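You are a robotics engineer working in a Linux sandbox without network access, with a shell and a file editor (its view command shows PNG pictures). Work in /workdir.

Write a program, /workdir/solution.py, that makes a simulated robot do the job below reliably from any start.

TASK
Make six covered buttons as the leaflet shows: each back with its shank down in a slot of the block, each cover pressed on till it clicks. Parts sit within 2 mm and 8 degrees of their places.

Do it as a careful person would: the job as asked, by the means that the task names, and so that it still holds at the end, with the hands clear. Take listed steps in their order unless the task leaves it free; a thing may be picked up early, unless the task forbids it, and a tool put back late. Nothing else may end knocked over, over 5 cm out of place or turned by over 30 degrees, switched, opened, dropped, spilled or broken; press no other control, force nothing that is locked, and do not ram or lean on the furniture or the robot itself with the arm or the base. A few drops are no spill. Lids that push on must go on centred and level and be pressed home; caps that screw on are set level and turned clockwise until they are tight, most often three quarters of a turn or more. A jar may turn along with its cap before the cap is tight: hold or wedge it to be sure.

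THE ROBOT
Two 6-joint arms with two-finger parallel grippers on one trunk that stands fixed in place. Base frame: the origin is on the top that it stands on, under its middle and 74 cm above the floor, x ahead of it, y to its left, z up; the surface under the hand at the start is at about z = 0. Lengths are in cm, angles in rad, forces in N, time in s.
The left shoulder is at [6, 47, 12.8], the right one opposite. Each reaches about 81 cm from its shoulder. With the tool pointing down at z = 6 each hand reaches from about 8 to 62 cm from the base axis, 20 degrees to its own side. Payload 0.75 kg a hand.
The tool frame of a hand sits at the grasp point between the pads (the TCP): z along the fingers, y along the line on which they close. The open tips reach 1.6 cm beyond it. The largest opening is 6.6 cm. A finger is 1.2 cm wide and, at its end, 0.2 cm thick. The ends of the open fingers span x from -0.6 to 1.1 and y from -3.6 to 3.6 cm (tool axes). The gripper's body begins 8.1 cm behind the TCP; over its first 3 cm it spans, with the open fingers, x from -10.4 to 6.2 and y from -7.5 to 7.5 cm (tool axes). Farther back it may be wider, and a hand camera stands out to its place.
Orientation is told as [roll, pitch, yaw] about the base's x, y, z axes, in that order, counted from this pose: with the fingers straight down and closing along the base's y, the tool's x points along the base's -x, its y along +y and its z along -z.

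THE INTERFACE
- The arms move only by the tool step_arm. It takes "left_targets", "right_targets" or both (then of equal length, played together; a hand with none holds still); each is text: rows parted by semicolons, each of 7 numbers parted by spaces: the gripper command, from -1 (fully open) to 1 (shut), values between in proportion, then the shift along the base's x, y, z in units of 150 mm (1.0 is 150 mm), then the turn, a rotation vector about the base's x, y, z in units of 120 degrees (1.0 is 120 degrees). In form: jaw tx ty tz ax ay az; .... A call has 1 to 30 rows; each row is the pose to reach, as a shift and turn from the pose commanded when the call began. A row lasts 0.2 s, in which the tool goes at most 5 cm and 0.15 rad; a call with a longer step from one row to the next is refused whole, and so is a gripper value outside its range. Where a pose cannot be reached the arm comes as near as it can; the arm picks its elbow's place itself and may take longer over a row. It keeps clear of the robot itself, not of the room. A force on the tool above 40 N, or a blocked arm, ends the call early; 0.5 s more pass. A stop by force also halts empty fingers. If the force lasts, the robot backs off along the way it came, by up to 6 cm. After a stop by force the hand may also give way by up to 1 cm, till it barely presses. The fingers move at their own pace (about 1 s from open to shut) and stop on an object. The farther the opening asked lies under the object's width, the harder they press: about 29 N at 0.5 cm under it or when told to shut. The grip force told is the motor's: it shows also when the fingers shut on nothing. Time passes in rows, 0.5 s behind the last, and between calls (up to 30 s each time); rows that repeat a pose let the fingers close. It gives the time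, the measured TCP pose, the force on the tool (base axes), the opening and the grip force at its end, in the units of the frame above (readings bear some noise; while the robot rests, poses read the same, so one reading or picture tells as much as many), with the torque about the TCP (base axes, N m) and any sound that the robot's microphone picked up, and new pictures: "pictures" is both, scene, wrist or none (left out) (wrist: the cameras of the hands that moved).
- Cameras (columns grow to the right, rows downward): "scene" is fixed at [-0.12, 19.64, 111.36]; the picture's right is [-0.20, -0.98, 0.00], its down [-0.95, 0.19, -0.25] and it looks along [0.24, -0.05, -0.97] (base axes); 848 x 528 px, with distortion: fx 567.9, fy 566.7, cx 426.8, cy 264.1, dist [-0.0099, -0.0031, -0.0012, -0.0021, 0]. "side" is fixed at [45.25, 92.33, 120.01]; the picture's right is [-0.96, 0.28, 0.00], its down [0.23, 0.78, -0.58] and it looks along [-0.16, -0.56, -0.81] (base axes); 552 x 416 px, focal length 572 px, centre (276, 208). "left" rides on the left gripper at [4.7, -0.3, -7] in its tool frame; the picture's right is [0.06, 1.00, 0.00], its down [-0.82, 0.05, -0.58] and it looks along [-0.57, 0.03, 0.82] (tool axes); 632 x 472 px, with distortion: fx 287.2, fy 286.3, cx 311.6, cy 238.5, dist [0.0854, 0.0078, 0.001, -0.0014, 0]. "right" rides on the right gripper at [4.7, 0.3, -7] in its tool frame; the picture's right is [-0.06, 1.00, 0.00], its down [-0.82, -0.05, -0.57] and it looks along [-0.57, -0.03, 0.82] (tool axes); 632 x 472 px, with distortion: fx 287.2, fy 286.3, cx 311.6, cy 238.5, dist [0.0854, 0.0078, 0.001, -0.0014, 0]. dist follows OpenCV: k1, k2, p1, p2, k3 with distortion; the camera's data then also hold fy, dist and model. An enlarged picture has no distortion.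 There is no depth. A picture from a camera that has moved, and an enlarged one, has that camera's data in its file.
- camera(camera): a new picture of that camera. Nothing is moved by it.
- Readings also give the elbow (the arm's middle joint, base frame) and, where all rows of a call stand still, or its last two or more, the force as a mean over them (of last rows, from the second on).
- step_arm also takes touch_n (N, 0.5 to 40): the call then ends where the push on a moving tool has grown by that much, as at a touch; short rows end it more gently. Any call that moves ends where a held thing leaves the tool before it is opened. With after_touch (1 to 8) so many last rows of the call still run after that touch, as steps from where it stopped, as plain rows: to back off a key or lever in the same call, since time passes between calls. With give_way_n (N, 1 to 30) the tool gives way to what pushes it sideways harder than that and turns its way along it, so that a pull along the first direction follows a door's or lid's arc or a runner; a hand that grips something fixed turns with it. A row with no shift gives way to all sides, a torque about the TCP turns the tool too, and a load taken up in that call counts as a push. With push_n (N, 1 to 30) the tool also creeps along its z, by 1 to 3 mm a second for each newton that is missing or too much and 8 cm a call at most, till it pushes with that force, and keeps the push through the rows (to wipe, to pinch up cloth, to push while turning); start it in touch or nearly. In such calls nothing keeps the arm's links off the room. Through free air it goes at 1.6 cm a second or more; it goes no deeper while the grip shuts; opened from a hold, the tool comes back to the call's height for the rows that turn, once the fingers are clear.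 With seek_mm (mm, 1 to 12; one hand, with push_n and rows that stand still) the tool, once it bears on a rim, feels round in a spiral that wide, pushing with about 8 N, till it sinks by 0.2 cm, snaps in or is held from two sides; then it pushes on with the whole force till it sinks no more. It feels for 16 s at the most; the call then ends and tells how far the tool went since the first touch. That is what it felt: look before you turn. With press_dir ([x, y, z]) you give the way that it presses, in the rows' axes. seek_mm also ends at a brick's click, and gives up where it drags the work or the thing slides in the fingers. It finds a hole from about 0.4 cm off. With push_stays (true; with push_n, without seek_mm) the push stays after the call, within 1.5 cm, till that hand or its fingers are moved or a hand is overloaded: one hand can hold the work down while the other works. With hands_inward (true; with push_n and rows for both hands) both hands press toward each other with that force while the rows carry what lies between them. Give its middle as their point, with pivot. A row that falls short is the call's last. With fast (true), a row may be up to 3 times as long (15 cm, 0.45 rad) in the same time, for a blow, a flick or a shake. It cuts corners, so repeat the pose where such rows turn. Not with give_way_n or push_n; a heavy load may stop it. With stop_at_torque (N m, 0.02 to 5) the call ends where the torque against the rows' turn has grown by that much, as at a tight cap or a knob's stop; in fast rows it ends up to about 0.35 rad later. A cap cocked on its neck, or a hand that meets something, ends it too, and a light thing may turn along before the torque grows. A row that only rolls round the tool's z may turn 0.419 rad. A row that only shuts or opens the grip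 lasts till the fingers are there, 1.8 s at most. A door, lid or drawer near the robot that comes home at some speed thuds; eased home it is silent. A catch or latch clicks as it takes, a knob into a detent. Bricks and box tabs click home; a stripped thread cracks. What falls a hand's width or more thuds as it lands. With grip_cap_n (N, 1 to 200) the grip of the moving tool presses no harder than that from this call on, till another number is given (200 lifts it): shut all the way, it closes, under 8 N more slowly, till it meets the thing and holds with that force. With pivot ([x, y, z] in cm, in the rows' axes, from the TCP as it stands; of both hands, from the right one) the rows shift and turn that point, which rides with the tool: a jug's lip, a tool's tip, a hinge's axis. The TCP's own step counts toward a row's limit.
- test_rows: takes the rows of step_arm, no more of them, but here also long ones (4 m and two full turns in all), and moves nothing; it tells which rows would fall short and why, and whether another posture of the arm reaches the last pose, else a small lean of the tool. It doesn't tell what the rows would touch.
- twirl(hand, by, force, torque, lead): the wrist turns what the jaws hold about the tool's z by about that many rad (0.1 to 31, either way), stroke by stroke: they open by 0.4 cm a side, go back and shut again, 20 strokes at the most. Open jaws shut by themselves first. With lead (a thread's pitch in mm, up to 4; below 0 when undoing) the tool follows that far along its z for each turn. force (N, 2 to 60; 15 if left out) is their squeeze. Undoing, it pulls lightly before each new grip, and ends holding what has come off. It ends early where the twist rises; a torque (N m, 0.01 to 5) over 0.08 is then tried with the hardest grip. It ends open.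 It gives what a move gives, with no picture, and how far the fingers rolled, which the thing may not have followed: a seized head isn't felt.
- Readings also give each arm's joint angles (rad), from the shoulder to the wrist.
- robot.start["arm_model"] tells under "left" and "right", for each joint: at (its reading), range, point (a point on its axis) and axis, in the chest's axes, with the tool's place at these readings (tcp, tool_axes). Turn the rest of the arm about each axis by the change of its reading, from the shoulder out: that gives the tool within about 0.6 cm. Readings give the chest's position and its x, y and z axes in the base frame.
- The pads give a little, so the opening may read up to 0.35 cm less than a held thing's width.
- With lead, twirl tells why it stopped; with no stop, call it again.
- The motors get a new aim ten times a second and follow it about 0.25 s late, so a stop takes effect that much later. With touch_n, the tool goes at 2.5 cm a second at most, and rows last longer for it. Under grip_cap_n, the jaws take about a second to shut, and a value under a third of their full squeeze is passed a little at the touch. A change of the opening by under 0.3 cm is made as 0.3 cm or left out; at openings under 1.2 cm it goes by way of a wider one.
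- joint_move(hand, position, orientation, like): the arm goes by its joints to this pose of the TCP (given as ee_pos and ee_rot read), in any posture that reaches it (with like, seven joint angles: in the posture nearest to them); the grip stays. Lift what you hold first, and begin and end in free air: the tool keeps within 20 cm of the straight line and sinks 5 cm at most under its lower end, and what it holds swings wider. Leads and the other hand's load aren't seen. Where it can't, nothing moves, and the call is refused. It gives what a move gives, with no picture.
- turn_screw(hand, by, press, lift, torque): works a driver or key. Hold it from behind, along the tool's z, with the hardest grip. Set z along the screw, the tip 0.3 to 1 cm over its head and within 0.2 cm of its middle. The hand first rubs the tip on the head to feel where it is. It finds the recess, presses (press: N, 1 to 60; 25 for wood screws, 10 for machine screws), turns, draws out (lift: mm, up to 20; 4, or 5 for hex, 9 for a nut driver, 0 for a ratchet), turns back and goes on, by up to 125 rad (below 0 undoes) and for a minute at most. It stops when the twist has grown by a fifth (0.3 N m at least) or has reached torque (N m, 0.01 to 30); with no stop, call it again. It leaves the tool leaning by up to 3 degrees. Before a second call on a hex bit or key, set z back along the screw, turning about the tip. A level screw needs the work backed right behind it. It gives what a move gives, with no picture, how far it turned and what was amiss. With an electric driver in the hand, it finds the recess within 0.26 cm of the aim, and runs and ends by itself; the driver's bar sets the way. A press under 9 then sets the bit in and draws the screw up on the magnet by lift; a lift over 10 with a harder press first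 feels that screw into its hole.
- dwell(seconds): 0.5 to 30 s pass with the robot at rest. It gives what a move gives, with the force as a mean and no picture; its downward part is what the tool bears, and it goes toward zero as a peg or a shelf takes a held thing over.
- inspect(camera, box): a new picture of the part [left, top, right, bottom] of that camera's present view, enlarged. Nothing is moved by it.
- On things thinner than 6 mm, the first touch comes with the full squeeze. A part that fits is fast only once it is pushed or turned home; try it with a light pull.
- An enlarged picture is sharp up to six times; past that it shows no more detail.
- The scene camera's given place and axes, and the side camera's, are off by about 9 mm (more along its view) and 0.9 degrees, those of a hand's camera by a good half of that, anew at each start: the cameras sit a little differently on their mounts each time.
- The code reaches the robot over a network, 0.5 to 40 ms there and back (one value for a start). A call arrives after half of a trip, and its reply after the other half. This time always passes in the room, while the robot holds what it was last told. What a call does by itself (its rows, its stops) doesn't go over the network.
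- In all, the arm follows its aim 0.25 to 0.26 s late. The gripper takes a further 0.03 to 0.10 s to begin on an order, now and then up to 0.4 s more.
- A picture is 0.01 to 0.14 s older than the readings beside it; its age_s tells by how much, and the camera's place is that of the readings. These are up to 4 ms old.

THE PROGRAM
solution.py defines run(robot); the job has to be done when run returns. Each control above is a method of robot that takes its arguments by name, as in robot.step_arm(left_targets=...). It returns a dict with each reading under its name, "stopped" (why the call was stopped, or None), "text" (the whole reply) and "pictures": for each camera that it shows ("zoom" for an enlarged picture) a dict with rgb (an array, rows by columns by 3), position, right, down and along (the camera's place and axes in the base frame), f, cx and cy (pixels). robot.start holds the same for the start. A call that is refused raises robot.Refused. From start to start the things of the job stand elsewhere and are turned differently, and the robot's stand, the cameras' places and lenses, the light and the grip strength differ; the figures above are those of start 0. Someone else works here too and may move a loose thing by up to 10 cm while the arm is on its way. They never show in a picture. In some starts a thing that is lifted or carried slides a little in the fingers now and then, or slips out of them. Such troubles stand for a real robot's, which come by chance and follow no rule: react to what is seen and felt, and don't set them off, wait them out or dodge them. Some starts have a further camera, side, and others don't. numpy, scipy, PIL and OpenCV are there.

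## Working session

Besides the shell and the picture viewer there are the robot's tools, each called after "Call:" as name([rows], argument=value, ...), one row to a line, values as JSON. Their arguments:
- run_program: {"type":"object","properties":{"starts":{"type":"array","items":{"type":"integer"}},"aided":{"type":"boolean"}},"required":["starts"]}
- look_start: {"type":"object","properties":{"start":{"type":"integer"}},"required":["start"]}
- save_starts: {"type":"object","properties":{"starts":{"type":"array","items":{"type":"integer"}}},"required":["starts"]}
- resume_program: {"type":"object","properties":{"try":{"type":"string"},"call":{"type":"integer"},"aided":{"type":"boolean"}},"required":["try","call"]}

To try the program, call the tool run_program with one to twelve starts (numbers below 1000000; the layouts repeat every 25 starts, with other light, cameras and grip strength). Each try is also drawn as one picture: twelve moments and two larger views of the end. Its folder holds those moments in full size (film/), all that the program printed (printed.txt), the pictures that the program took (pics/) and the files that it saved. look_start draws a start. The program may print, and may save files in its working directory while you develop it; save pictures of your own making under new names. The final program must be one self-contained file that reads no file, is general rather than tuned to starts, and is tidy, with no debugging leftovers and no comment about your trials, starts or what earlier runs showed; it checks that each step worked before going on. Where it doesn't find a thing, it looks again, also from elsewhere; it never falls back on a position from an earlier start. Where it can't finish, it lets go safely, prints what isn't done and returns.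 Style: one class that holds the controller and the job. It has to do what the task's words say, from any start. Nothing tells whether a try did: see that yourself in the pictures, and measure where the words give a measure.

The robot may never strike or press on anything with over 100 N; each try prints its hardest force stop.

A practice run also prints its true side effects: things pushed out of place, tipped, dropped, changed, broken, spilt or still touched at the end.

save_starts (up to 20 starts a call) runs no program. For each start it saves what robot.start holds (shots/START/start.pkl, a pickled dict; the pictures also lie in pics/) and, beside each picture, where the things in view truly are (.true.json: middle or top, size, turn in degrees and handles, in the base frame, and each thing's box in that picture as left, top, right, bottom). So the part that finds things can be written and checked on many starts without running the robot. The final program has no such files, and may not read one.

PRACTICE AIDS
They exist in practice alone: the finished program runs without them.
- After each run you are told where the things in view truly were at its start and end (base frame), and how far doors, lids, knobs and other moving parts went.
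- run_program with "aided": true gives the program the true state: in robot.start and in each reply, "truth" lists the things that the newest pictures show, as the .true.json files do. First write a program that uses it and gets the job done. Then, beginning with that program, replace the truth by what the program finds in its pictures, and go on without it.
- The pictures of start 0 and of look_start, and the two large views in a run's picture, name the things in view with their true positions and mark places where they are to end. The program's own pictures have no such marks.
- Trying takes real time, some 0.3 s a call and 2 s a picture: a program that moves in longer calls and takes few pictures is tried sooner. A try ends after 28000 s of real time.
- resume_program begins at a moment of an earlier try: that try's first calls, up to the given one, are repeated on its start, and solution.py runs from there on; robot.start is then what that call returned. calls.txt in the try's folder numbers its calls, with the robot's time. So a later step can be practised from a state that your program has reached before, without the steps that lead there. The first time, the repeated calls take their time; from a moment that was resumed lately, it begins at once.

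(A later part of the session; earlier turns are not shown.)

```bash
cd /workdir && cat src/22_motion.py src/30_survey.py
```

```text
    # ------------------------------------------------------------------ motion

    def corrected(self, hand, pose, sign=1):
        """The true tool pose for a read one or, with sign -1, the read one for a true one."""
        arm = self.arms[hand]
        twist = turn(self.to_polar(hand, pose)[0] * Z) @ arm.twist
        return frame(turn(sign * twist) @ pose[:3, :3], pose[:3, 3] + sign * arm.offset)

    def where(self, hand):
        return self.corrected(hand, self.reading(hand))

    def learn(self, hand, pose):
        """Takes this as the tool's true pose now."""
        arm, read = self.arms[hand], self.reading(hand)
        arm.twist = turn(-self.to_polar(hand, read)[0] * Z) @ turn_of(pose @ inv(read))
        arm.offset = pose[:3, 3] - read[:3, 3]

    def listen(self, reply):
        """Notes a click at the slot that is being covered."""
        if any(sound in str(reply.get("heard")) for sound in ("snap", "click")):
            self.clicked.add(self.covering)
        return reply

    def send(self, hand, aims, **options):
        """Leads the command from the first of these poses through the others, one row each."""
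        arm = self.arms[hand]
        for first in range(0, len(aims) - 1, 30):
            start, *rest = aims[first:first + 31]
            rows = [[1 - 2 * arm.gap / OPEN, *(aim - start)[:3, 3] / 15, *turn_of(aim @ inv(start)) / np.radians(120)]
                    for aim in rest]
            text = ";".join(" ".join(f"{value:.6f}" for value in row) for row in rows)
            self.state.update(self.listen(self.robot.step_arm(**{hand + "_targets": text}, **options)))
            if self.state["stopped"]:
                arm.slack = np.zeros(6)
                raise Setback(f"the {hand} arm was stopped: {self.state['stopped']}")

    def drive(self, hand, postures):
        """Leads the joints through these angles, allowing for their friction."""
        arm = self.arms[hand]
        q = self.joints(hand, self.reading(hand))
        aims = [self.forward(hand, q + arm.slack)]
        for goal in postures:
            friction = FRICTION + SHOULDER_FRICTION * self.to_polar(hand, self.forward(hand, goal))[1]
            arm.slack = np.where(np.abs(goal - q) > 4e-4, np.sign(goal - q) * friction, arm.slack)
            aims.append(self.forward(hand, goal + arm.slack))
            q = goal
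        self.send(hand, aims + aims[-1:] * 2)

    def follow(self, hand, poses):
        self.drive(hand, [self.joints(hand, self.corrected(hand, pose, -1)) for pose in poses])

    def levers(self, hand, q):
        """How the fingertips shift with each joint."""
        tips = [carry(self.forward(hand, q + step), TIPS) for step in 1e-4 * np.eye(7, 6)]
        return (np.array(tips[:6]) - tips[6]).T * 1e4

    def nudge(self, hand, step, rows=1):
        """A small shift by waist, shoulder and wrist; the elbow, which moves in jerks, is left at rest."""
        q = self.joints(hand, self.reading(hand))
        change = np.zeros(6)
        change[[0, 1, 4]] = np.linalg.solve(self.levers(hand, q)[:, [0, 1, 4]], step)
        rows = max(rows, int(np.abs(change).sum() / 0.04) + 1)
        self.drive(hand, [q + change * (row + 1) / rows for row in range(rows)])

    def line(self, hand, start, end, pace, curved=False):
        """Poses at most pace apart, straight on or curved round the shoulder, turning as the wrist's joints allow."""
        first, last = self.to_polar(hand, start), self.to_polar(hand, end)

        def at(share):
            polar = first + share * (last - first)
            if not curved:
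                polar[:3] = self.to_polar(hand, frame(DOWN, start[:3, 3] + share * (end - start)[:3, 3]))[:3]
            return self.from_polar(hand, polar)

        rough = [at(share) for share in np.linspace(0, 1, 5)]
        count = 1 + int(4 * max(max(norm((a - b)[:3, 3]) / pace, norm(turn_of(a @ inv(b))) / 0.1)
                                for a, b in zip(rough, rough[1:])))
        return [at((index + 1) / count) for index in range(count)]

    def move(self, hand, goal, pace=1.0, within=None):
        """Goes straight to a pose; with within, corrects until the readings are that near to it."""
        for _ in range(3):
            self.follow(hand, self.line(hand, self.where(hand), goal, pace))
            if within is None or norm((self.where(hand) - goal)[:3, 3]) < within:
                return

    def set_gap(self, hand, gap, squeeze=200):
        """Moves the fingers; the joints' lead is taken back, so that the arm does not creep on meanwhile."""
        arm, q = self.arms[hand], self.joints(hand, self.reading(hand))
        aims = [self.forward(hand, q + arm.slack)] + [self.forward(hand, q)] * 4
        arm.gap, arm.slack = min(gap, OPEN), np.zeros(6)
        self.send(hand, aims, grip_cap_n=squeeze)

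    def clearance(self, hand, pose):
        """How far the gripper keeps from the trunk, the leaflet and what is behind it, and its body from the table."""
        balls, radii = carry(pose, HULL[:, :3]), HULL[:, 3]
        from_axis = norm(balls[:, :2], axis=1)
        from_base = norm(balls[:, :2] - self.arms[hand].shoulder[:2], axis=1)
        gaps = [from_axis - 2.8, np.maximum(from_axis - 5.5, balls[:, 2] - 6), from_base - 6.5]
        undersides = balls + np.outer(np.where(HULL[:, 2] < -4, -radii - 0.6, 99), Z)
        if undersides[:, 2].min() < 3.5:
            gaps += [self.elbow_room(undersides), radii + 3 * undersides[:, 2] - 0.8]
        if self.leaflet is not None:
            x, y, z = carry(inv(self.leaflet), balls).T
            profile = np.max([0.454 * z - 0.891 * x, z - 26.5, x - 19.3], 0)
            beyond = np.array([profile, np.abs(y) - 21])
            gaps.append(norm(np.maximum(beyond, 0), axis=0) + np.minimum(beyond.max(0), 0))
            rear = max([carry(self.leaflet, EASEL)[:, 0].max() + 2] + [part.pose[0, 3] + 8 for part in self.loose])
            gaps.append(rear - balls[:, 0])
        return np.min(np.array(gaps) - radii)

    def strain(self, hand, pose):
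        """How awkward a tool pose is, by the joints' limits and the room around; infinite if not possible."""
        above = shift(max(0, CARRY_HEIGHT - pose[2, 3]) * Z) @ pose
        room = self.clearance(hand, pose) if self.reachable(hand, pose) and self.reachable(hand, above) else -9
        if room < -0.5:
            return np.inf
        tight = not (self.reachable(hand, pose, 0.15) and self.reachable(hand, above, 0.15))
        return tight + max(0, 2.8 - room) ** 2 + 0.1 * abs(self.to_polar(hand, pose)[5])

    def easiest(self, hand, options):
        """Of pairs of a cost and a tool pose, the one whose cost and strain together are least."""
        best = (np.inf, None)
        for cost, pose in sorted(options, key=lambda option: option[0]):
            if cost >= best[0]:
                break
            best = min(best, (cost + self.strain(hand, pose), pose), key=lambda option: option[0])
        return best

    def route(self, hand, start, end, pace):
        """A way between two poses in free air, round the obstacles where the straight one is not clear."""
        wanted = min(2.5, self.clearance(hand, start) - 0.3, self.clearance(hand, end) - 0.3)
        first, last = self.to_polar(hand, start), self.to_polar(hand, end)
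        places = (start[:3, 3] + end[:3, 3]) / 2 + grid(range(-20, 21, 5), range(-20, 21, 5), [0])
        places = sorted(places, key=lambda p: norm(p - start[:3, 3]) + norm(p - end[:3, 3]))
        for place, curved in product([None, *places], (False, True)):
            stops = [start, end]
            if place is not None:
                polar = self.to_polar(hand, frame(DOWN, place))[:3]
                stops[1:1] = [self.from_polar(hand, [*polar, *ends[3:]]) for ends in (first, last)]
                if not all(self.reachable(hand, p) and self.clearance(hand, p) > wanted for p in stops[1:3]):
                    continue
            way = [pose for a, b in zip(stops, stops[1:]) for pose in self.line(hand, a, b, pace, curved)]
            if all(self.reachable(hand, pose, -0.05) and self.clearance(hand, pose) > wanted for pose in way):
                return way
        raise Setback(f"no clear way for the {hand} hand")

    def travel(self, hand, goal, height):
        """Rises to this height as far as the arm reaches, goes over to the goal and comes down on it."""
        def raised(pose):
            poses = [shift(lift * Z) @ pose for lift in np.arange(height - pose[2, 3], 0, -0.5)]
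            return next((higher for higher in poses if self.reachable(hand, higher)), pose)

        if goal is None:
            raise Setback(f"the place is out of the {hand} hand's reach")
        start = self.where(hand)
        way = self.route(hand, raised(start), raised(goal), 2.5 if self.arms[hand].held else 3.5)
        rise = self.line(hand, start, raised(start), 1.5)
        self.follow(hand, rise + rise[-1:] + way + way[-1:] + self.line(hand, way[-1], goal, 2.0))

    def park(self, hand, bearing=0.0):
        """Draws the hand back beside its own shoulder, away from the work."""
        goal = self.from_polar(hand, [bearing, 24, 19, 0, 0, 0])
        if norm((self.where(hand) - goal)[:3, 3]) > 3:
            self.travel(hand, goal, FREE_HEIGHT)

    # ------------------------------------------------------------------ finding things

    def seat(self, kind, slot):
        """The pose of a part that is home at this slot."""
        return self.block @ shift(SLOTS[slot] + SHAPES[kind].seat * Z)

    def body(self, kind, margin):
        """Points that enclose a part, a back's shank left out."""
        radius = RADIUS[kind]
        rims = [(radius / 2, 0), (radius, -0.4), (radius, -1.4)] if kind in COVERS else [(radius, 0), (radius, -0.8)]
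        return np.vstack([self.circle(height * Z, size + margin, 24)[:, :3] for size, height in rims])

    def outlook(self, hand, point, distance):
        """The cost and the pose for pointing the tool at a point from this far."""
        bearing = turn(self.to_polar(hand, frame(DOWN, point))[0] * Z)
        return self.easiest(hand, [
            (3 * np.hypot(x, y), frame(bearing @ turn([x, y, 0]) @ turn(roll * Z) @ DOWN, point) @ shift(-distance * Z))
            for x, y, roll in grid([0, -0.25, 0.25], [0, 0.3, -0.25, -0.45, -0.65], np.arange(-2.4, 2.5, 0.6))])

    def calibrate(self, hand):
        """Finds the hand's camera from its fingers, and the hand's true pose from the block."""
        arm = self.arms[hand]
        for spot, distance in (([-2, 0, 0], 12), ([-4, -4, 0], 10), ([-5, 3, 0], 15), ([0, -7, 0], 8)):
            self.travel(hand, self.outlook(hand, carry(self.block, spot), distance)[1], FREE_HEIGHT)
            camera = self.find_fingers(self.look(hand))
            if camera is None:
                continue
            arm.camera, arm.calibrated = camera, hand == "right"
            seen = self.find_block(self.look(hand), self.block[:2, 3] - 7, self.block[:2, 3] + 7)
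            if seen is not None and (hand == "left" or apart(seen, self.block) < 3.4):
                self.learn(hand, self.block @ inv(seen) @ self.where(hand))
                arm.calibrated = True
                break
        if not arm.calibrated:
            raise Setback(f"the {hand} camera does not make out its fingers and the block")
        if hand == "left":
            # The arm knows places on the table better than the scene camera does.
            mend = shift(-arm.offset * [1, 1, 0])
            self.block, self.leaflet, self.scene_error = mend @ self.block, mend @ self.leaflet, mend @ self.scene_error
            arm.offset[:2] = 0

    def find_fixtures(self):
        """Clears the scene camera's view and finds the block, the leaflet and the boards."""
        self.park("right")
        self.park("left", 1.3)
        view = self.look_at("scene", grid([14, 48], [-6, 34], [BLOCK_TOP]))
        seen = self.find_block(view, [15, -10], [48, 38])
        if seen is not None:
            seen = self.at_height(view, levelled(seen), BLOCK_TOP)
            if self.block is None or apart(seen, self.block) > 1:
                self.block = seen
        if self.block is None:
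            raise Setback("the block is not to be seen")
        view = self.look("scene")
        leaflet, self.boards = self.find_leaflet(view), self.find_boards(view)
        if leaflet is None and self.leaflet is None:
            raise Setback("the leaflet is not to be seen")
        self.leaflet = self.leaflet if leaflet is None else leaflet

    def survey(self):
        """Takes stock of everything on the table and in the block."""
        self.find_fixtures()
        if not all(arm.calibrated for arm in self.arms.values()):
            for hand in HANDS:
                self.calibrate(hand)
                self.park(hand)
            self.find_fixtures()
        parts, size = [], np.ptp(AREA, axis=0) / [2, 3]
        for low in AREA[0] + size * grid(range(2), range(3)) - 2:
            high = low + size + 4
            view = self.look_at("scene", grid(*zip(low, high), [1.5]))
            for part in self.parts_in(view, low, high):
                top = self.ground(self.at_height(view, part.pose, 2)[:3, 3]) + min(1.5, SHAPES[part.kind].height)
                parts.append(changed(part, pose=self.at_height(view, levelled(part.pose), top)))
        self.loose = self.distinct(sorted(parts, key=merit_of, reverse=True))
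        doubtful = [(kind, slot) for slot, kind in self.filled.items()
                    if all(apart(part.pose, self.seat(kind, slot)) > (1.2 if part.kind == kind else 3.5)
                           for part in self.loose)]
        self.note([])
        for kind, slot in STEPS[:len(SLOTS)]:
            others = [part for part in self.loose
                      if part.kind not in BACKS or apart(part.pose, self.seat(kind, slot)) > 0.8]
            if len(others) < len(self.loose) and slot not in self.filled:
                self.loose = others
                doubtful.append((kind, slot))
        for kind, slot in doubtful:
            self.check_slot(kind, slot)

    def note(self, parts):
        """Brings the list of loose parts up to date; no back counts as upturned where none of its size is missing."""
        parts = [part for part in self.distinct(parts + self.loose)
                 if not any(upright(part.kind) == kind and apart(part.pose, self.seat(kind, slot)) < 2
                            for slot, kind in self.filled.items())]
        known = [part.kind for part in parts if part.merit > SURE]
        known += [kind for kind, slot in STEPS if slot in self.filled]
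        self.loose = [part for part in parts if part.kind not in UPTURNED or known.count(upright(part.kind)) < 3]

    def forget(self, part):
        self.loose = [other for other in self.loose if other is not part]

    def glance(self, hand, point, span):
        """The parts that the hand's camera shows round a point."""
        parts = self.parts_in(self.look(hand), point[:2] - span, point[:2] + span, self.ground(point) + 1.7)
        self.note(parts)
        return [part for part in self.loose if any(part is seen for seen in parts)]

    def recognise(self, hand, part):
        """Looks at a part that was seen before; it may turn out to lie the other way up or to lean steeply."""
        for seen in self.glance(hand, part.pose[:3, 3], 8):
            if upright(seen.kind) == upright(part.kind) and apart(seen.pose, part.pose) < 3:
                self.forget(part)
                return seen
        view = self.look(hand)
        seen = max((self.search_near(view, part.kind, levelled(part.pose) @ frame(turn(0.6 * axis), 0.4 * Z))
                    for axis in (X, Y, -X, -Y)), key=merit_of)
        if seen.merit < SURE or not self.credible(view, [seen]):
            raise Setback(f"the {part.kind} is not where it was seen")
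        self.note([seen])
        return seen

    def sweep(self, kind):
        """Looks for a part with the hands' cameras, first where the scene camera's view may be blocked."""
        beside_leaflet = carry(self.leaflet, grid([8], [-26, 26], [1]))
        for point in [*beside_leaflet, *grid([13], [0], [1]), *grid([32, 18, 48, 6], range(-24, 67, 15), [1])]:
            hand = "left" if point[1] > 0 else "right"
            pose = self.outlook(hand, point, 12)[1]
            if pose is not None:
                self.make_way_for(hand)
                self.travel(hand, pose, FREE_HEIGHT)
                if any(upright(part.kind) == kind for part in self.glance(hand, point, 16)):
                    return

    def make_way_for(self, hand):
        self.park(HANDS[hand == "left"])
        self.arms[hand].gap = OPEN

    def from_block(self, points):
        return outside(self.block, BLOCK_HALF, points)

    def from_boards(self, points):
        return np.min([outside(board.pose, board.half, points) for board in self.boards], axis=0, initial=99)

    def ground(self, point):
        return BLOCK_TOP if self.from_block(point) < 0 else BOARD_TOP * (self.from_boards(point) < 0)

    def track_block(self, view):
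        """Corrects the hand's height and lean, and the block's place, by a picture of the left camera."""
        arm, tool = self.arms["left"], self.where("left")
        masked = changed(view, clear=view.clear.copy())
        if arm.held:
            self.hide(masked, carry(inv(arm.camera) @ arm.held.pose, self.body(arm.held.kind, 0.06)))
        fitted = self.fit_block(masked, self.block, 0.3)
        if fitted.share < 0.75:
            fitted = max(fitted, self.fit_block(masked, self.block, 0.9), key=lambda fit: fit.share)
        if fitted.share < 0.5:
            raise Setback("the block is not where it was")
        pivot = shift(tool[:3, 3])
        mend = pivot @ frame(turn(swing(fitted.pose[:3, 2], Z))) @ inv(pivot)
        mend = shift((BLOCK_TOP - (mend @ fitted.pose)[2, 3]) * Z) @ mend
        self.block, view.pose = mend @ fitted.pose, mend @ view.pose
        self.learn("left", mend @ tool)

    def check_slot(self, kind, slot):
        """Looks whether this part sits in this slot; gives how high over home it sits, or None."""
        self.make_way_for("left")
        self.filled[slot] = kind
        now, middle = self.where("left"), self.seat(kind, slot)[:3, 3]
        slack = 1 if kind in BACKS else 1.8
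        for distance in (6, 3.5):
            if norm((now[:3, 3] - middle)[:2]) < 2 and distance == 6:
                self.travel("left", shift((9 - now[2, 3]) * Z) @ now, 9)
            else:
                self.travel("left", self.outlook("left", middle, distance)[1], 9)
            view = self.look("left")
            self.track_block(view)
            seat = self.seat(kind, slot)
            seen = self.refit(view, kind, seat)
            if seen is not None and apart(seen, seat) < 0.2 * slack and tilt_of(seen) < 0.13 * slack:
                if (seen - seat)[2, 3] < 0.35 * slack:
                    self.note([])
                    return (seen - seat)[2, 3]
        self.filled[slot] = next(back for back, place in STEPS if place == slot)
        if kind in BACKS:
            del self.filled[slot]
        self.note(self.parts_in(view, middle[:2] - 4, middle[:2] + 4, middle[2] + 0.5))
        return None
```

```bash
cd /workdir && cat src/40_job.py; cat src/*.py > solution.py; ls runs/028_start306 runs/028_start300
```

```text
    # ------------------------------------------------------------------ taking and putting down

    def elbow_room(self, points, ignored=None):
        """How far points near the table are, on the level, from the parts, posts and edges that rise above them."""
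        tops = [(part.pose[:3, 3], RADIUS[part.kind]) for part in self.loose if part is not ignored]
        tops += [(self.seat(kind, slot)[:3, 3], RADIUS[kind]) for slot, kind in self.filled.items()]
        tops += [(post - 0.6 * Z, 1.2) for board in self.boards[1:] for post in carry(board.pose, POSTS)]
        heights = points[..., 2]
        gaps = [np.where(heights < top[2] + 0.8, norm((points - top)[..., :2], axis=-1) - radius, 99)
                for top, radius in tops]
        return np.min([*gaps, np.where(heights < BLOCK_TOP, self.from_block(points), 99),
                       np.where(heights < BOARD_TOP, self.from_boards(points), 99)], axis=0)

    def room_at(self, point, ignored=None):
        """The radius of the free and even ground round a point."""
        spot = np.array([*point[:2], self.ground(point)])
        return min(self.elbow_room(spot, ignored), self.from_block(spot), abs(self.from_boards(spot)))

    def plan_grasp(self, hand, part, pitches=PITCHES):
        """The cost and the tool pose of the best grasp of a part by its rim, the hand pitched by one of these."""
        shape, now = SHAPES[part.kind], self.where(hand)
        ground = self.ground(part.pose[:3, 3])
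        foot = carry(part.pose, [*self.body(part.kind, 0), -shape.height * Z])[:, 2].min()
        fingers = np.vstack([(FINGER + (RADIUS[part.kind] + 0.75) * Y) * [1, side, 1] for side in (-1, 1)])
        failed = [pose for pose in self.failed_grasps if apart(pose, part.pose) < 4]
        options = []
        for angle in np.arange(24) * np.pi / 12:
            turned = part.pose @ frame(turn(angle * Z), -shape.grip * Z)
            across, closing = turned[:3, :2].T
            cost = 6 * abs(closing[2]) + 1.5 * abs(np.sin(angle)) * (part.kind in BACKS)
            cost += sum(1.5 * max(0, -across @ pose[:3, 0]) + abs(closing @ pose[:3, 1]) for pose in failed)
            cost += 0.3 * (1 + across @ now[:3, 0]) * (apart(now, part.pose) < 6)
            leans = grid(pitches, [0, -0.1, 0.1, -np.arctan2(closing[2], turned[2, 2])])
            poses = [turned @ frame(turn(side * X) @ turn(pitch * Y) @ DOWN) @ shift(-PADS) for pitch, side in leans]
            poses = [shift(np.clip(foot + 0.25 - carry(pose, fingers)[:, 2].min(), 0, 0.25) * Z) @ pose
                     for pose in poses]
            points = np.array([carry(pose, fingers) for pose in poses])
            rooms = np.minimum(self.elbow_room(np.maximum(points, [-99, -99, ground]), part),
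                               6 * (points[..., 2] - foot)).min(1)
            for (pitch, side), room, pose in zip(np.abs(leans), np.maximum(rooms, -1), poses):
                cramped = 2 * max(0, 1.3 - room) + 12 * max(0, 0.3 - room)
                options.append((cost + 3 * pitch + 6 * pitch**2 + 8 * np.sqrt(side) + cramped, pose))
        return self.easiest(hand, options)

    def holds(self, hand):
        held = self.arms[hand].held
        return bool(held) and abs(self.state[hand + "_finger_gap"] + 0.1 - 2 * RADIUS[held.kind]) < 0.45

    def bears(self, hand):
        """Tells whether the tool rests on something more heavily than friction could make it seem."""
        return self.state[hand + "_contact_force"][2] > 13

    def descend(self, hand, grasp):
        """Brings the open fingers gently down to a grasp; tells whether they got there."""
        above = grasp @ shift(-1.3 * Z)
        self.move(hand, above, 0.35, within=0.25)
        if (self.where(hand) - above)[2, 3] > 0.45:
            return False
        self.move(hand, grasp @ shift(-0.15 * Z), 0.25)
        pushed = 0
        for _ in range(6):
            miss = (grasp - self.where(hand))[:3, 3]
            miss[2] *= not 0 < miss[2] < 0.22
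            if self.bears(hand) or pushed > 1.2:
                self.nudge(hand, 0.15 * Z)
                break
            if abs(miss @ grasp[:3, 1]) < 0.07 and norm(miss) < 0.14 or norm(miss) > 1:
                break
            step = np.maximum(0.8 * miss, [-1, -1, -0.3])
            pushed -= step[2]
            self.nudge(hand, step)
        return (self.where(hand) - grasp)[2, 3] < 0.35

    def pick(self, hand, part, pitches=PITCHES):
        """Looks at a part from close by, grips it by its rim and lifts it."""
        def settled(pose):
            """An upturned back's tilt shows badly; it lies flat unless it has something to lean on."""
            flat = tilt_of(pose) < 0.25 or self.room_at(pose[:3, 3], part) > RADIUS[part.kind]
            return levelled(pose) if part.kind in UPTURNED and flat else pose

        def planned():
            pose = self.plan_grasp(hand, part, pitches)[1]
            if pose is None:
                raise Setback(f"the {part.kind} is out of the {hand} hand's reach")
            return pose

        arm = self.arms[hand]
        self.make_way_for(hand)
        self.travel(hand, shift(4.5 * Z) @ planned(), FREE_HEIGHT)
        part = self.recognise(hand, part)
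        part.pose = settled(part.pose)
        grasp, arm.gap = planned(), 2 * RADIUS[part.kind] + 1.5
        self.travel(hand, grasp @ shift(-2 * Z), CARRY_HEIGHT)
        pose = self.refit(self.look(hand), part.kind, part.pose)
        if pose is None:
            raise Setback(f"the {part.kind} is gone from under the hand")
        if not self.descend(hand, settled(pose) @ inv(part.pose) @ grasp):
            raise Setback(f"the fingers do not get down beside the {part.kind}")
        arm.held = Record(kind=part.kind, pose=inv(self.where(hand)) @ settled(pose))
        self.set_gap(hand, 0)
        if not self.holds(hand):
            self.release(hand)
            raise Setback(f"the fingers did not close on the {part.kind}")
        self.forget(part)
        self.move(hand, shift(1.6 * Z) @ self.where(hand), 0.5)

    def release(self, hand):
        arm = self.arms[hand]
        gap, arm.held = 2 * RADIUS[arm.held.kind] + 1.3, None
        self.set_gap(hand, gap)
        self.move(hand, shift(2.5 * Z) @ self.where(hand))

    def free_place(self, hand, tool, near=None):
        """A free, even place that the left hand reaches, with room for the tool at this pose relative to it."""
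        options = []
        near, pull = (self.where(hand), 0.02) if near is None else (near, 2.0)
        for spot in grid(np.arange(12, 44, 1.5), np.arange(-10, 62 if hand == "left" else 16, 1.5), [0]):
            spot[2], room = self.ground(spot), self.room_at(spot)
            reach = norm((spot - self.arms["left"].shoulder)[:2])
            if room > 2.6 and reach < 63:
                faults = [4.6 - room, reach - 56, 32 - reach, spot[2], 15 - norm(spot)]
                cost = np.maximum(faults, 0) @ [1.5, 0.5, 0.2, 3, 0.3]
                options += [(cost + pull * apart(shift(spot), near), frame(turn(yaw * Z), spot) @ tool)
                            for yaw in np.arange(12) * np.pi / 6]
        pose = self.easiest(hand, options)[1]
        if pose is None:
            raise Setback("there is no free place on the table")
        return pose @ inv(tool)

    def touch_down(self, hand, goal):
        """Takes the held part to about this tool pose and lowers it till the arm is held up; gives by how much."""
        self.travel(hand, shift(2.5 * Z) @ goal, CARRY_HEIGHT)
        if not self.holds(hand):
            raise Setback(f"the {self.arms[hand].held.kind} has slipped")
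        self.move(hand, shift(1.2 * Z) @ goal, 0.25)
        start = self.where(hand)[2, 3]
        for step in range(1, 13):
            self.nudge(hand, -0.22 * Z)
            lag = self.where(hand)[2, 3] - start + 0.22 * step
            if lag > 0.3 or self.bears(hand):
                return lag
        return 0.0

    def lay_down(self, hand, near=None):
        """Puts the held part down at a free place."""
        held = self.arms[hand].held
        tool = shift(SHAPES[held.kind].height * Z) @ inv(held.pose)
        lag = self.touch_down(hand, self.free_place(hand, tool, near) @ tool)
        self.nudge(hand, (lag - 0.1) * Z)
        part = Record(kind=held.kind, pose=levelled(self.where(hand) @ held.pose), merit=1.0)
        self.note([part])
        self.release(hand)
        return part

    def take(self, part):
        """Gets a part into the left hand; where that can't reach it, the right one passes it over the table."""
        costs = {hand: self.plan_grasp(hand, part)[0] + 1.5 * (hand == "right") for hand in HANDS}
        hand = min(costs, key=costs.get)
        if costs[hand] == np.inf:
            self.failed_grasps.append(part.pose)
            raise Setback(f"neither hand reaches the {part.kind}")
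        try:
            self.pick(hand, part)
        except Setback:
            self.failed_grasps.append(self.where(hand))
            raise
        askew = abs(self.arms[hand].held.pose[1, 2]) > 0.2
        if hand == "right" or askew:
            self.pick("left", self.lay_down(hand))

    def turn_over(self):
        """Regrips an upturned back from one side, stands it on its rim and draws it over in a light grip."""
        kind = upright(self.arms["left"].held.kind)
        taking = frame(turn(0.62 * Y) @ DOWN, 0.6 * Z) @ shift(-PADS)
        standing = frame(turn(-0.95 * Y) @ DOWN, [1.5, 0, RADIUS[kind]]) @ shift(-PADS)
        self.pick("left", self.lay_down("left", self.free_place("left", taking)), [0.62])
        if self.arms["left"].held.kind == kind:
            raise Setback(f"the {kind} is the right way up after all")
        place = self.free_place("left", standing)
        self.touch_down("left", place @ standing)
        self.set_gap("left", 0, squeeze=2)
        self.nudge("left", -1.3 * place[:3, 0] - 0.4 * Z, 6)
        self.release("left")
        self.note([Record(kind=kind, pose=shift(1.4 * Z) @ place, merit=1.0)])

    def choose(self, kind):
        """The most promising loose part of a kind, whichever way up."""
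        def failures(part):
            return sum(apart(pose, part.pose) < 4 for pose in self.failed_grasps)

        def candidates():
            return [part for part in self.loose if upright(part.kind) == kind]

        if not any(failures(part) < (3 if part.merit > SURE else 1) for part in candidates()):
            self.sweep(kind)
        if not candidates():
            raise Setback(f"no {kind} is to be seen")
        return min(candidates(), key=lambda part: (failures(part), part.merit < SURE, apart(part.pose, self.block)))

    def fetch(self, kind):
        """Gets a part of this kind into the left hand, the right way up."""
        for _ in range(3):
            self.take(self.choose(kind))
            if self.arms["left"].held.kind == kind:
                return
            self.turn_over()
        raise Setback(f"the {kind} does not turn over")

    # ------------------------------------------------------------------ assembling

    def feel_in(self, slot):
        """Centres the held part just over its seat and touches down lightly; tells whether it went in."""
        held = self.arms["left"].held
        foot = -SHAPES[held.kind].height * Z
        depth = 0.8 if held.kind in BACKS else 0.7

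        def miss():
            return carry(self.where("left") @ held.pose, foot) - carry(self.seat(held.kind, slot), foot + depth * Z)

        for _ in range(3):
            for _ in range(8):
                *level, height = miss()
                if norm(level) < 0.06 and height < 0.4:
                    break
                self.nudge("left", [*(-0.7 * np.array(level)), 0 if 0.08 < height < 0.35 else 0.22 - height])
            asked = 0.3
            self.nudge("left", -(miss()[2] + asked) * Z, 3)
            if miss()[2] > -0.22 and norm(miss()[:2]) < 0.16:
                self.nudge("left", -miss() * [1, 1, 0] - 0.22 * Z)
                asked += 0.22
            if miss()[2] < -0.22 or slot in self.clicked:
                self.nudge("left", (asked - depth - 0.1) * Z, 3)
                return True
            self.nudge("left", (asked + 0.2) * Z)
        return False

    def insert(self, slot):
        """Sets the held back into a slot, or the held cover onto the back there, and lets go."""
        arm = self.arms["left"]
        kind = arm.held.kind

        def goal(lift, yaw):
            return shift(lift * Z) @ self.seat(kind, slot) @ frame(turn(yaw * Z)) @ inv(arm.held.pose)

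        def measure():
            view = self.look("left")
            pose = self.refit(view, kind, self.where("left") @ arm.held.pose)
            if pose is None or not self.holds("left"):
                raise Setback(f"the {kind} does not sit well in the fingers")
            arm.held.pose = inv(self.where("left")) @ pose
            self.track_block(view)

        yaws = np.arange(0, 2 * np.pi, np.pi if kind in BACKS else np.pi / 12)
        yaw = min(yaws, key=lambda yaw: self.strain("left", goal(0, yaw)))
        self.travel("left", goal(2.8, yaw), CARRY_HEIGHT)
        measure()
        for _ in range(4):
            if self.strain("left", goal(0, yaw)) == np.inf:
                raise Setback(f"the {kind} can't be set in as it is held")
            self.move("left", goal(1.4, yaw))
            measure()
            if self.feel_in(slot):
                return self.release("left")
        raise Setback(f"the {kind} does not go in")

    def press(self, kind, slot, rise):
        """Presses on the middle of a cover with the shut fingers, harder and harder till it clicks."""
        top, now = self.seat(kind, slot)[:3, 3] + rise * Z, self.where("left")
        poses = [frame(turn(yaw * Z) @ DOWN, top) @ shift(-TIPS) for yaw in np.arange(24) * np.pi / 12]
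        touch = self.easiest("left", [(0.3 * norm(turn_of(pose @ inv(now))), pose) for pose in poses])[1]
        if touch is None:
            raise Setback(f"the fingers can't be set on the {kind}")
        self.set_gap("left", 0)
        self.move("left", shift(0.7 * Z) @ touch, within=0.2)
        self.nudge("left", (touch - self.where("left"))[:3, 3] - 0.3 * Z, 4)
        # Each joint is commanded as far beyond its place as its share of a straight push needs.
        q = self.joints("left", self.reading("left"))
        give = self.levers("left", q).T @ -Z / STIFFNESS
        pushes = [self.forward("left", q + force * give) for force in range(0, 33, 4)]
        for count in range(1, len(pushes)):
            clicked = slot in self.clicked
            self.send("left", [pushes[count - 1]] + [pushes[count]] * 3)
            if clicked or apart(self.where("left"), touch) > 0.8:
                break
        self.send("left", pushes[count::-2] + pushes[:1])
        self.move("left", shift(2 * Z) @ touch)

    def do_step(self, kind, slot):
        self.covering = slot if kind in COVERS else None
        if self.filled.get(slot) != kind and slot not in self.clicked:
            for part in self.loose:
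                if part.kind != kind and self.from_block(part.pose[:3, 3]) < 0 and part.merit > 0.7:
                    if apart(part.pose, self.seat(kind, slot)) < RADIUS[kind] + RADIUS[part.kind] + 1.5:
                        self.take(part)
                        self.lay_down("left")
            self.fetch(kind)
            self.insert(slot)
        rise = self.check_slot(kind, slot)
        if rise is not None and not self.is_done(kind, slot):
            self.press(kind, slot, rise)
            rise = self.check_slot(kind, slot)
        if not self.is_done(kind, slot):
            raise Setback(f"the {kind} is not home")

    def is_done(self, kind, slot):
        return slot in self.filled if kind in BACKS else slot in self.clicked and self.filled.get(slot) == kind

    def let_go(self):
        """Empties both hands, putting down what they still hold."""
        for hand, arm in self.arms.items():
            if arm.held:
                self.set_gap(hand, 0)
                if self.state[hand + "_finger_gap"] > 0.5:
                    self.lay_down(hand)
                else:
                    self.release(hand)

    def attempt(self, action, *arguments):
        """Tells whether an action came to its end."""
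        try:
            action(*arguments)
        except (Setback, self.robot.Refused) as trouble:
            print(f"Setback: {trouble}.")
            return False
        return True

    def make_buttons(self):
        """Works through the steps, and takes stock at first, after each setback and at the end."""
        tries, surveyed = dict.fromkeys(STEPS, 0), False
        while surveyed or any(self.attempt(self.let_go) and self.attempt(self.survey) for _ in range(5)):
            steps = [(kind, slot) for kind, slot in STEPS if not self.is_done(kind, slot)
                     and tries[kind, slot] < TRIES and (kind in BACKS or slot in self.filled)]
            if not steps:
                break
            tries[steps[0]] += 1
            surveyed = self.attempt(self.do_step, *steps[0]) and len(steps) > 1
        self.attempt(self.let_go)
        for hand in HANDS:
            self.attempt(self.park, hand)
        undone = [f"{kind} (slot {slot + 1})" for kind, slot in STEPS if not self.is_done(kind, slot)]
        print("Not done: " + ", ".join(undone) if undone else "All six buttons are made.")


def run(robot):
    ButtonMaker(robot).make_buttons()
runs/028_start300:
calls.txt
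film
film.png
log.txt
pics
printed.txt
snaps.pkl
solution.py

runs/028_start306:
calls.txt
film
film.png
log.txt
pics
printed.txt
snaps.pkl
solution.py
```

View /workdir/runs/028_start306/film.png

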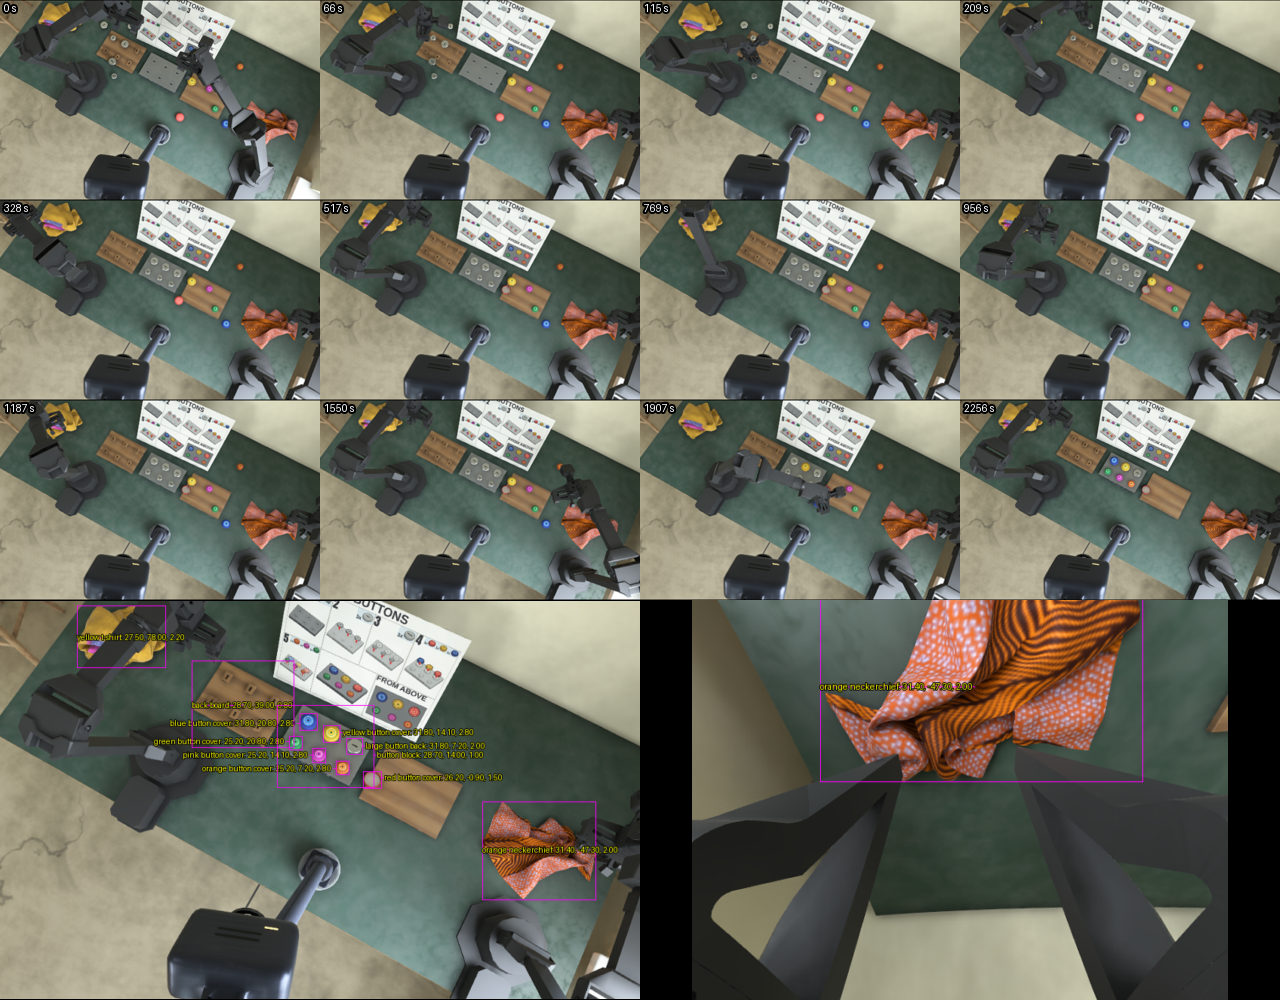

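```bash
cd /workdir && cat runs/028_start306/printed.txt | cut -c1-200 | head -40; echo ----; cat runs/028_start300/printed.txt | cut -c1-200 | head -40; tail -5 solution.py; cmp solution.py tmp/all.py
```

```text
Setback: the red cover does not sit well in the fingers.
Setback: the red cover does not sit well in the fingers.
Setback: no red cover is to be seen.
Setback: no red cover is to be seen.
Setback: no red cover is to be seen.
Setback: no red cover is to be seen.
Setback: no red cover is to be seen.
Setback: no red cover is to be seen.
Setback: the blue cover does not sit well in the fingers.
Not done: red cover (slot 3)
2109 s real, 351 pictures
----
Setback: the small back does not sit well in the fingers.
Setback: the small back does not sit well in the fingers.
Setback: the red cover does not sit well in the fingers.
Setback: the orange cover does not sit well in the fingers.
Setback: the pink cover is not where it was seen.
All six buttons are made.
1163 s real, 151 pictures
        print("Not done: " + ", ".join(undone) if undone else "All six buttons are made.")


def run(robot):
    ButtonMaker(robot).make_buttons()
```

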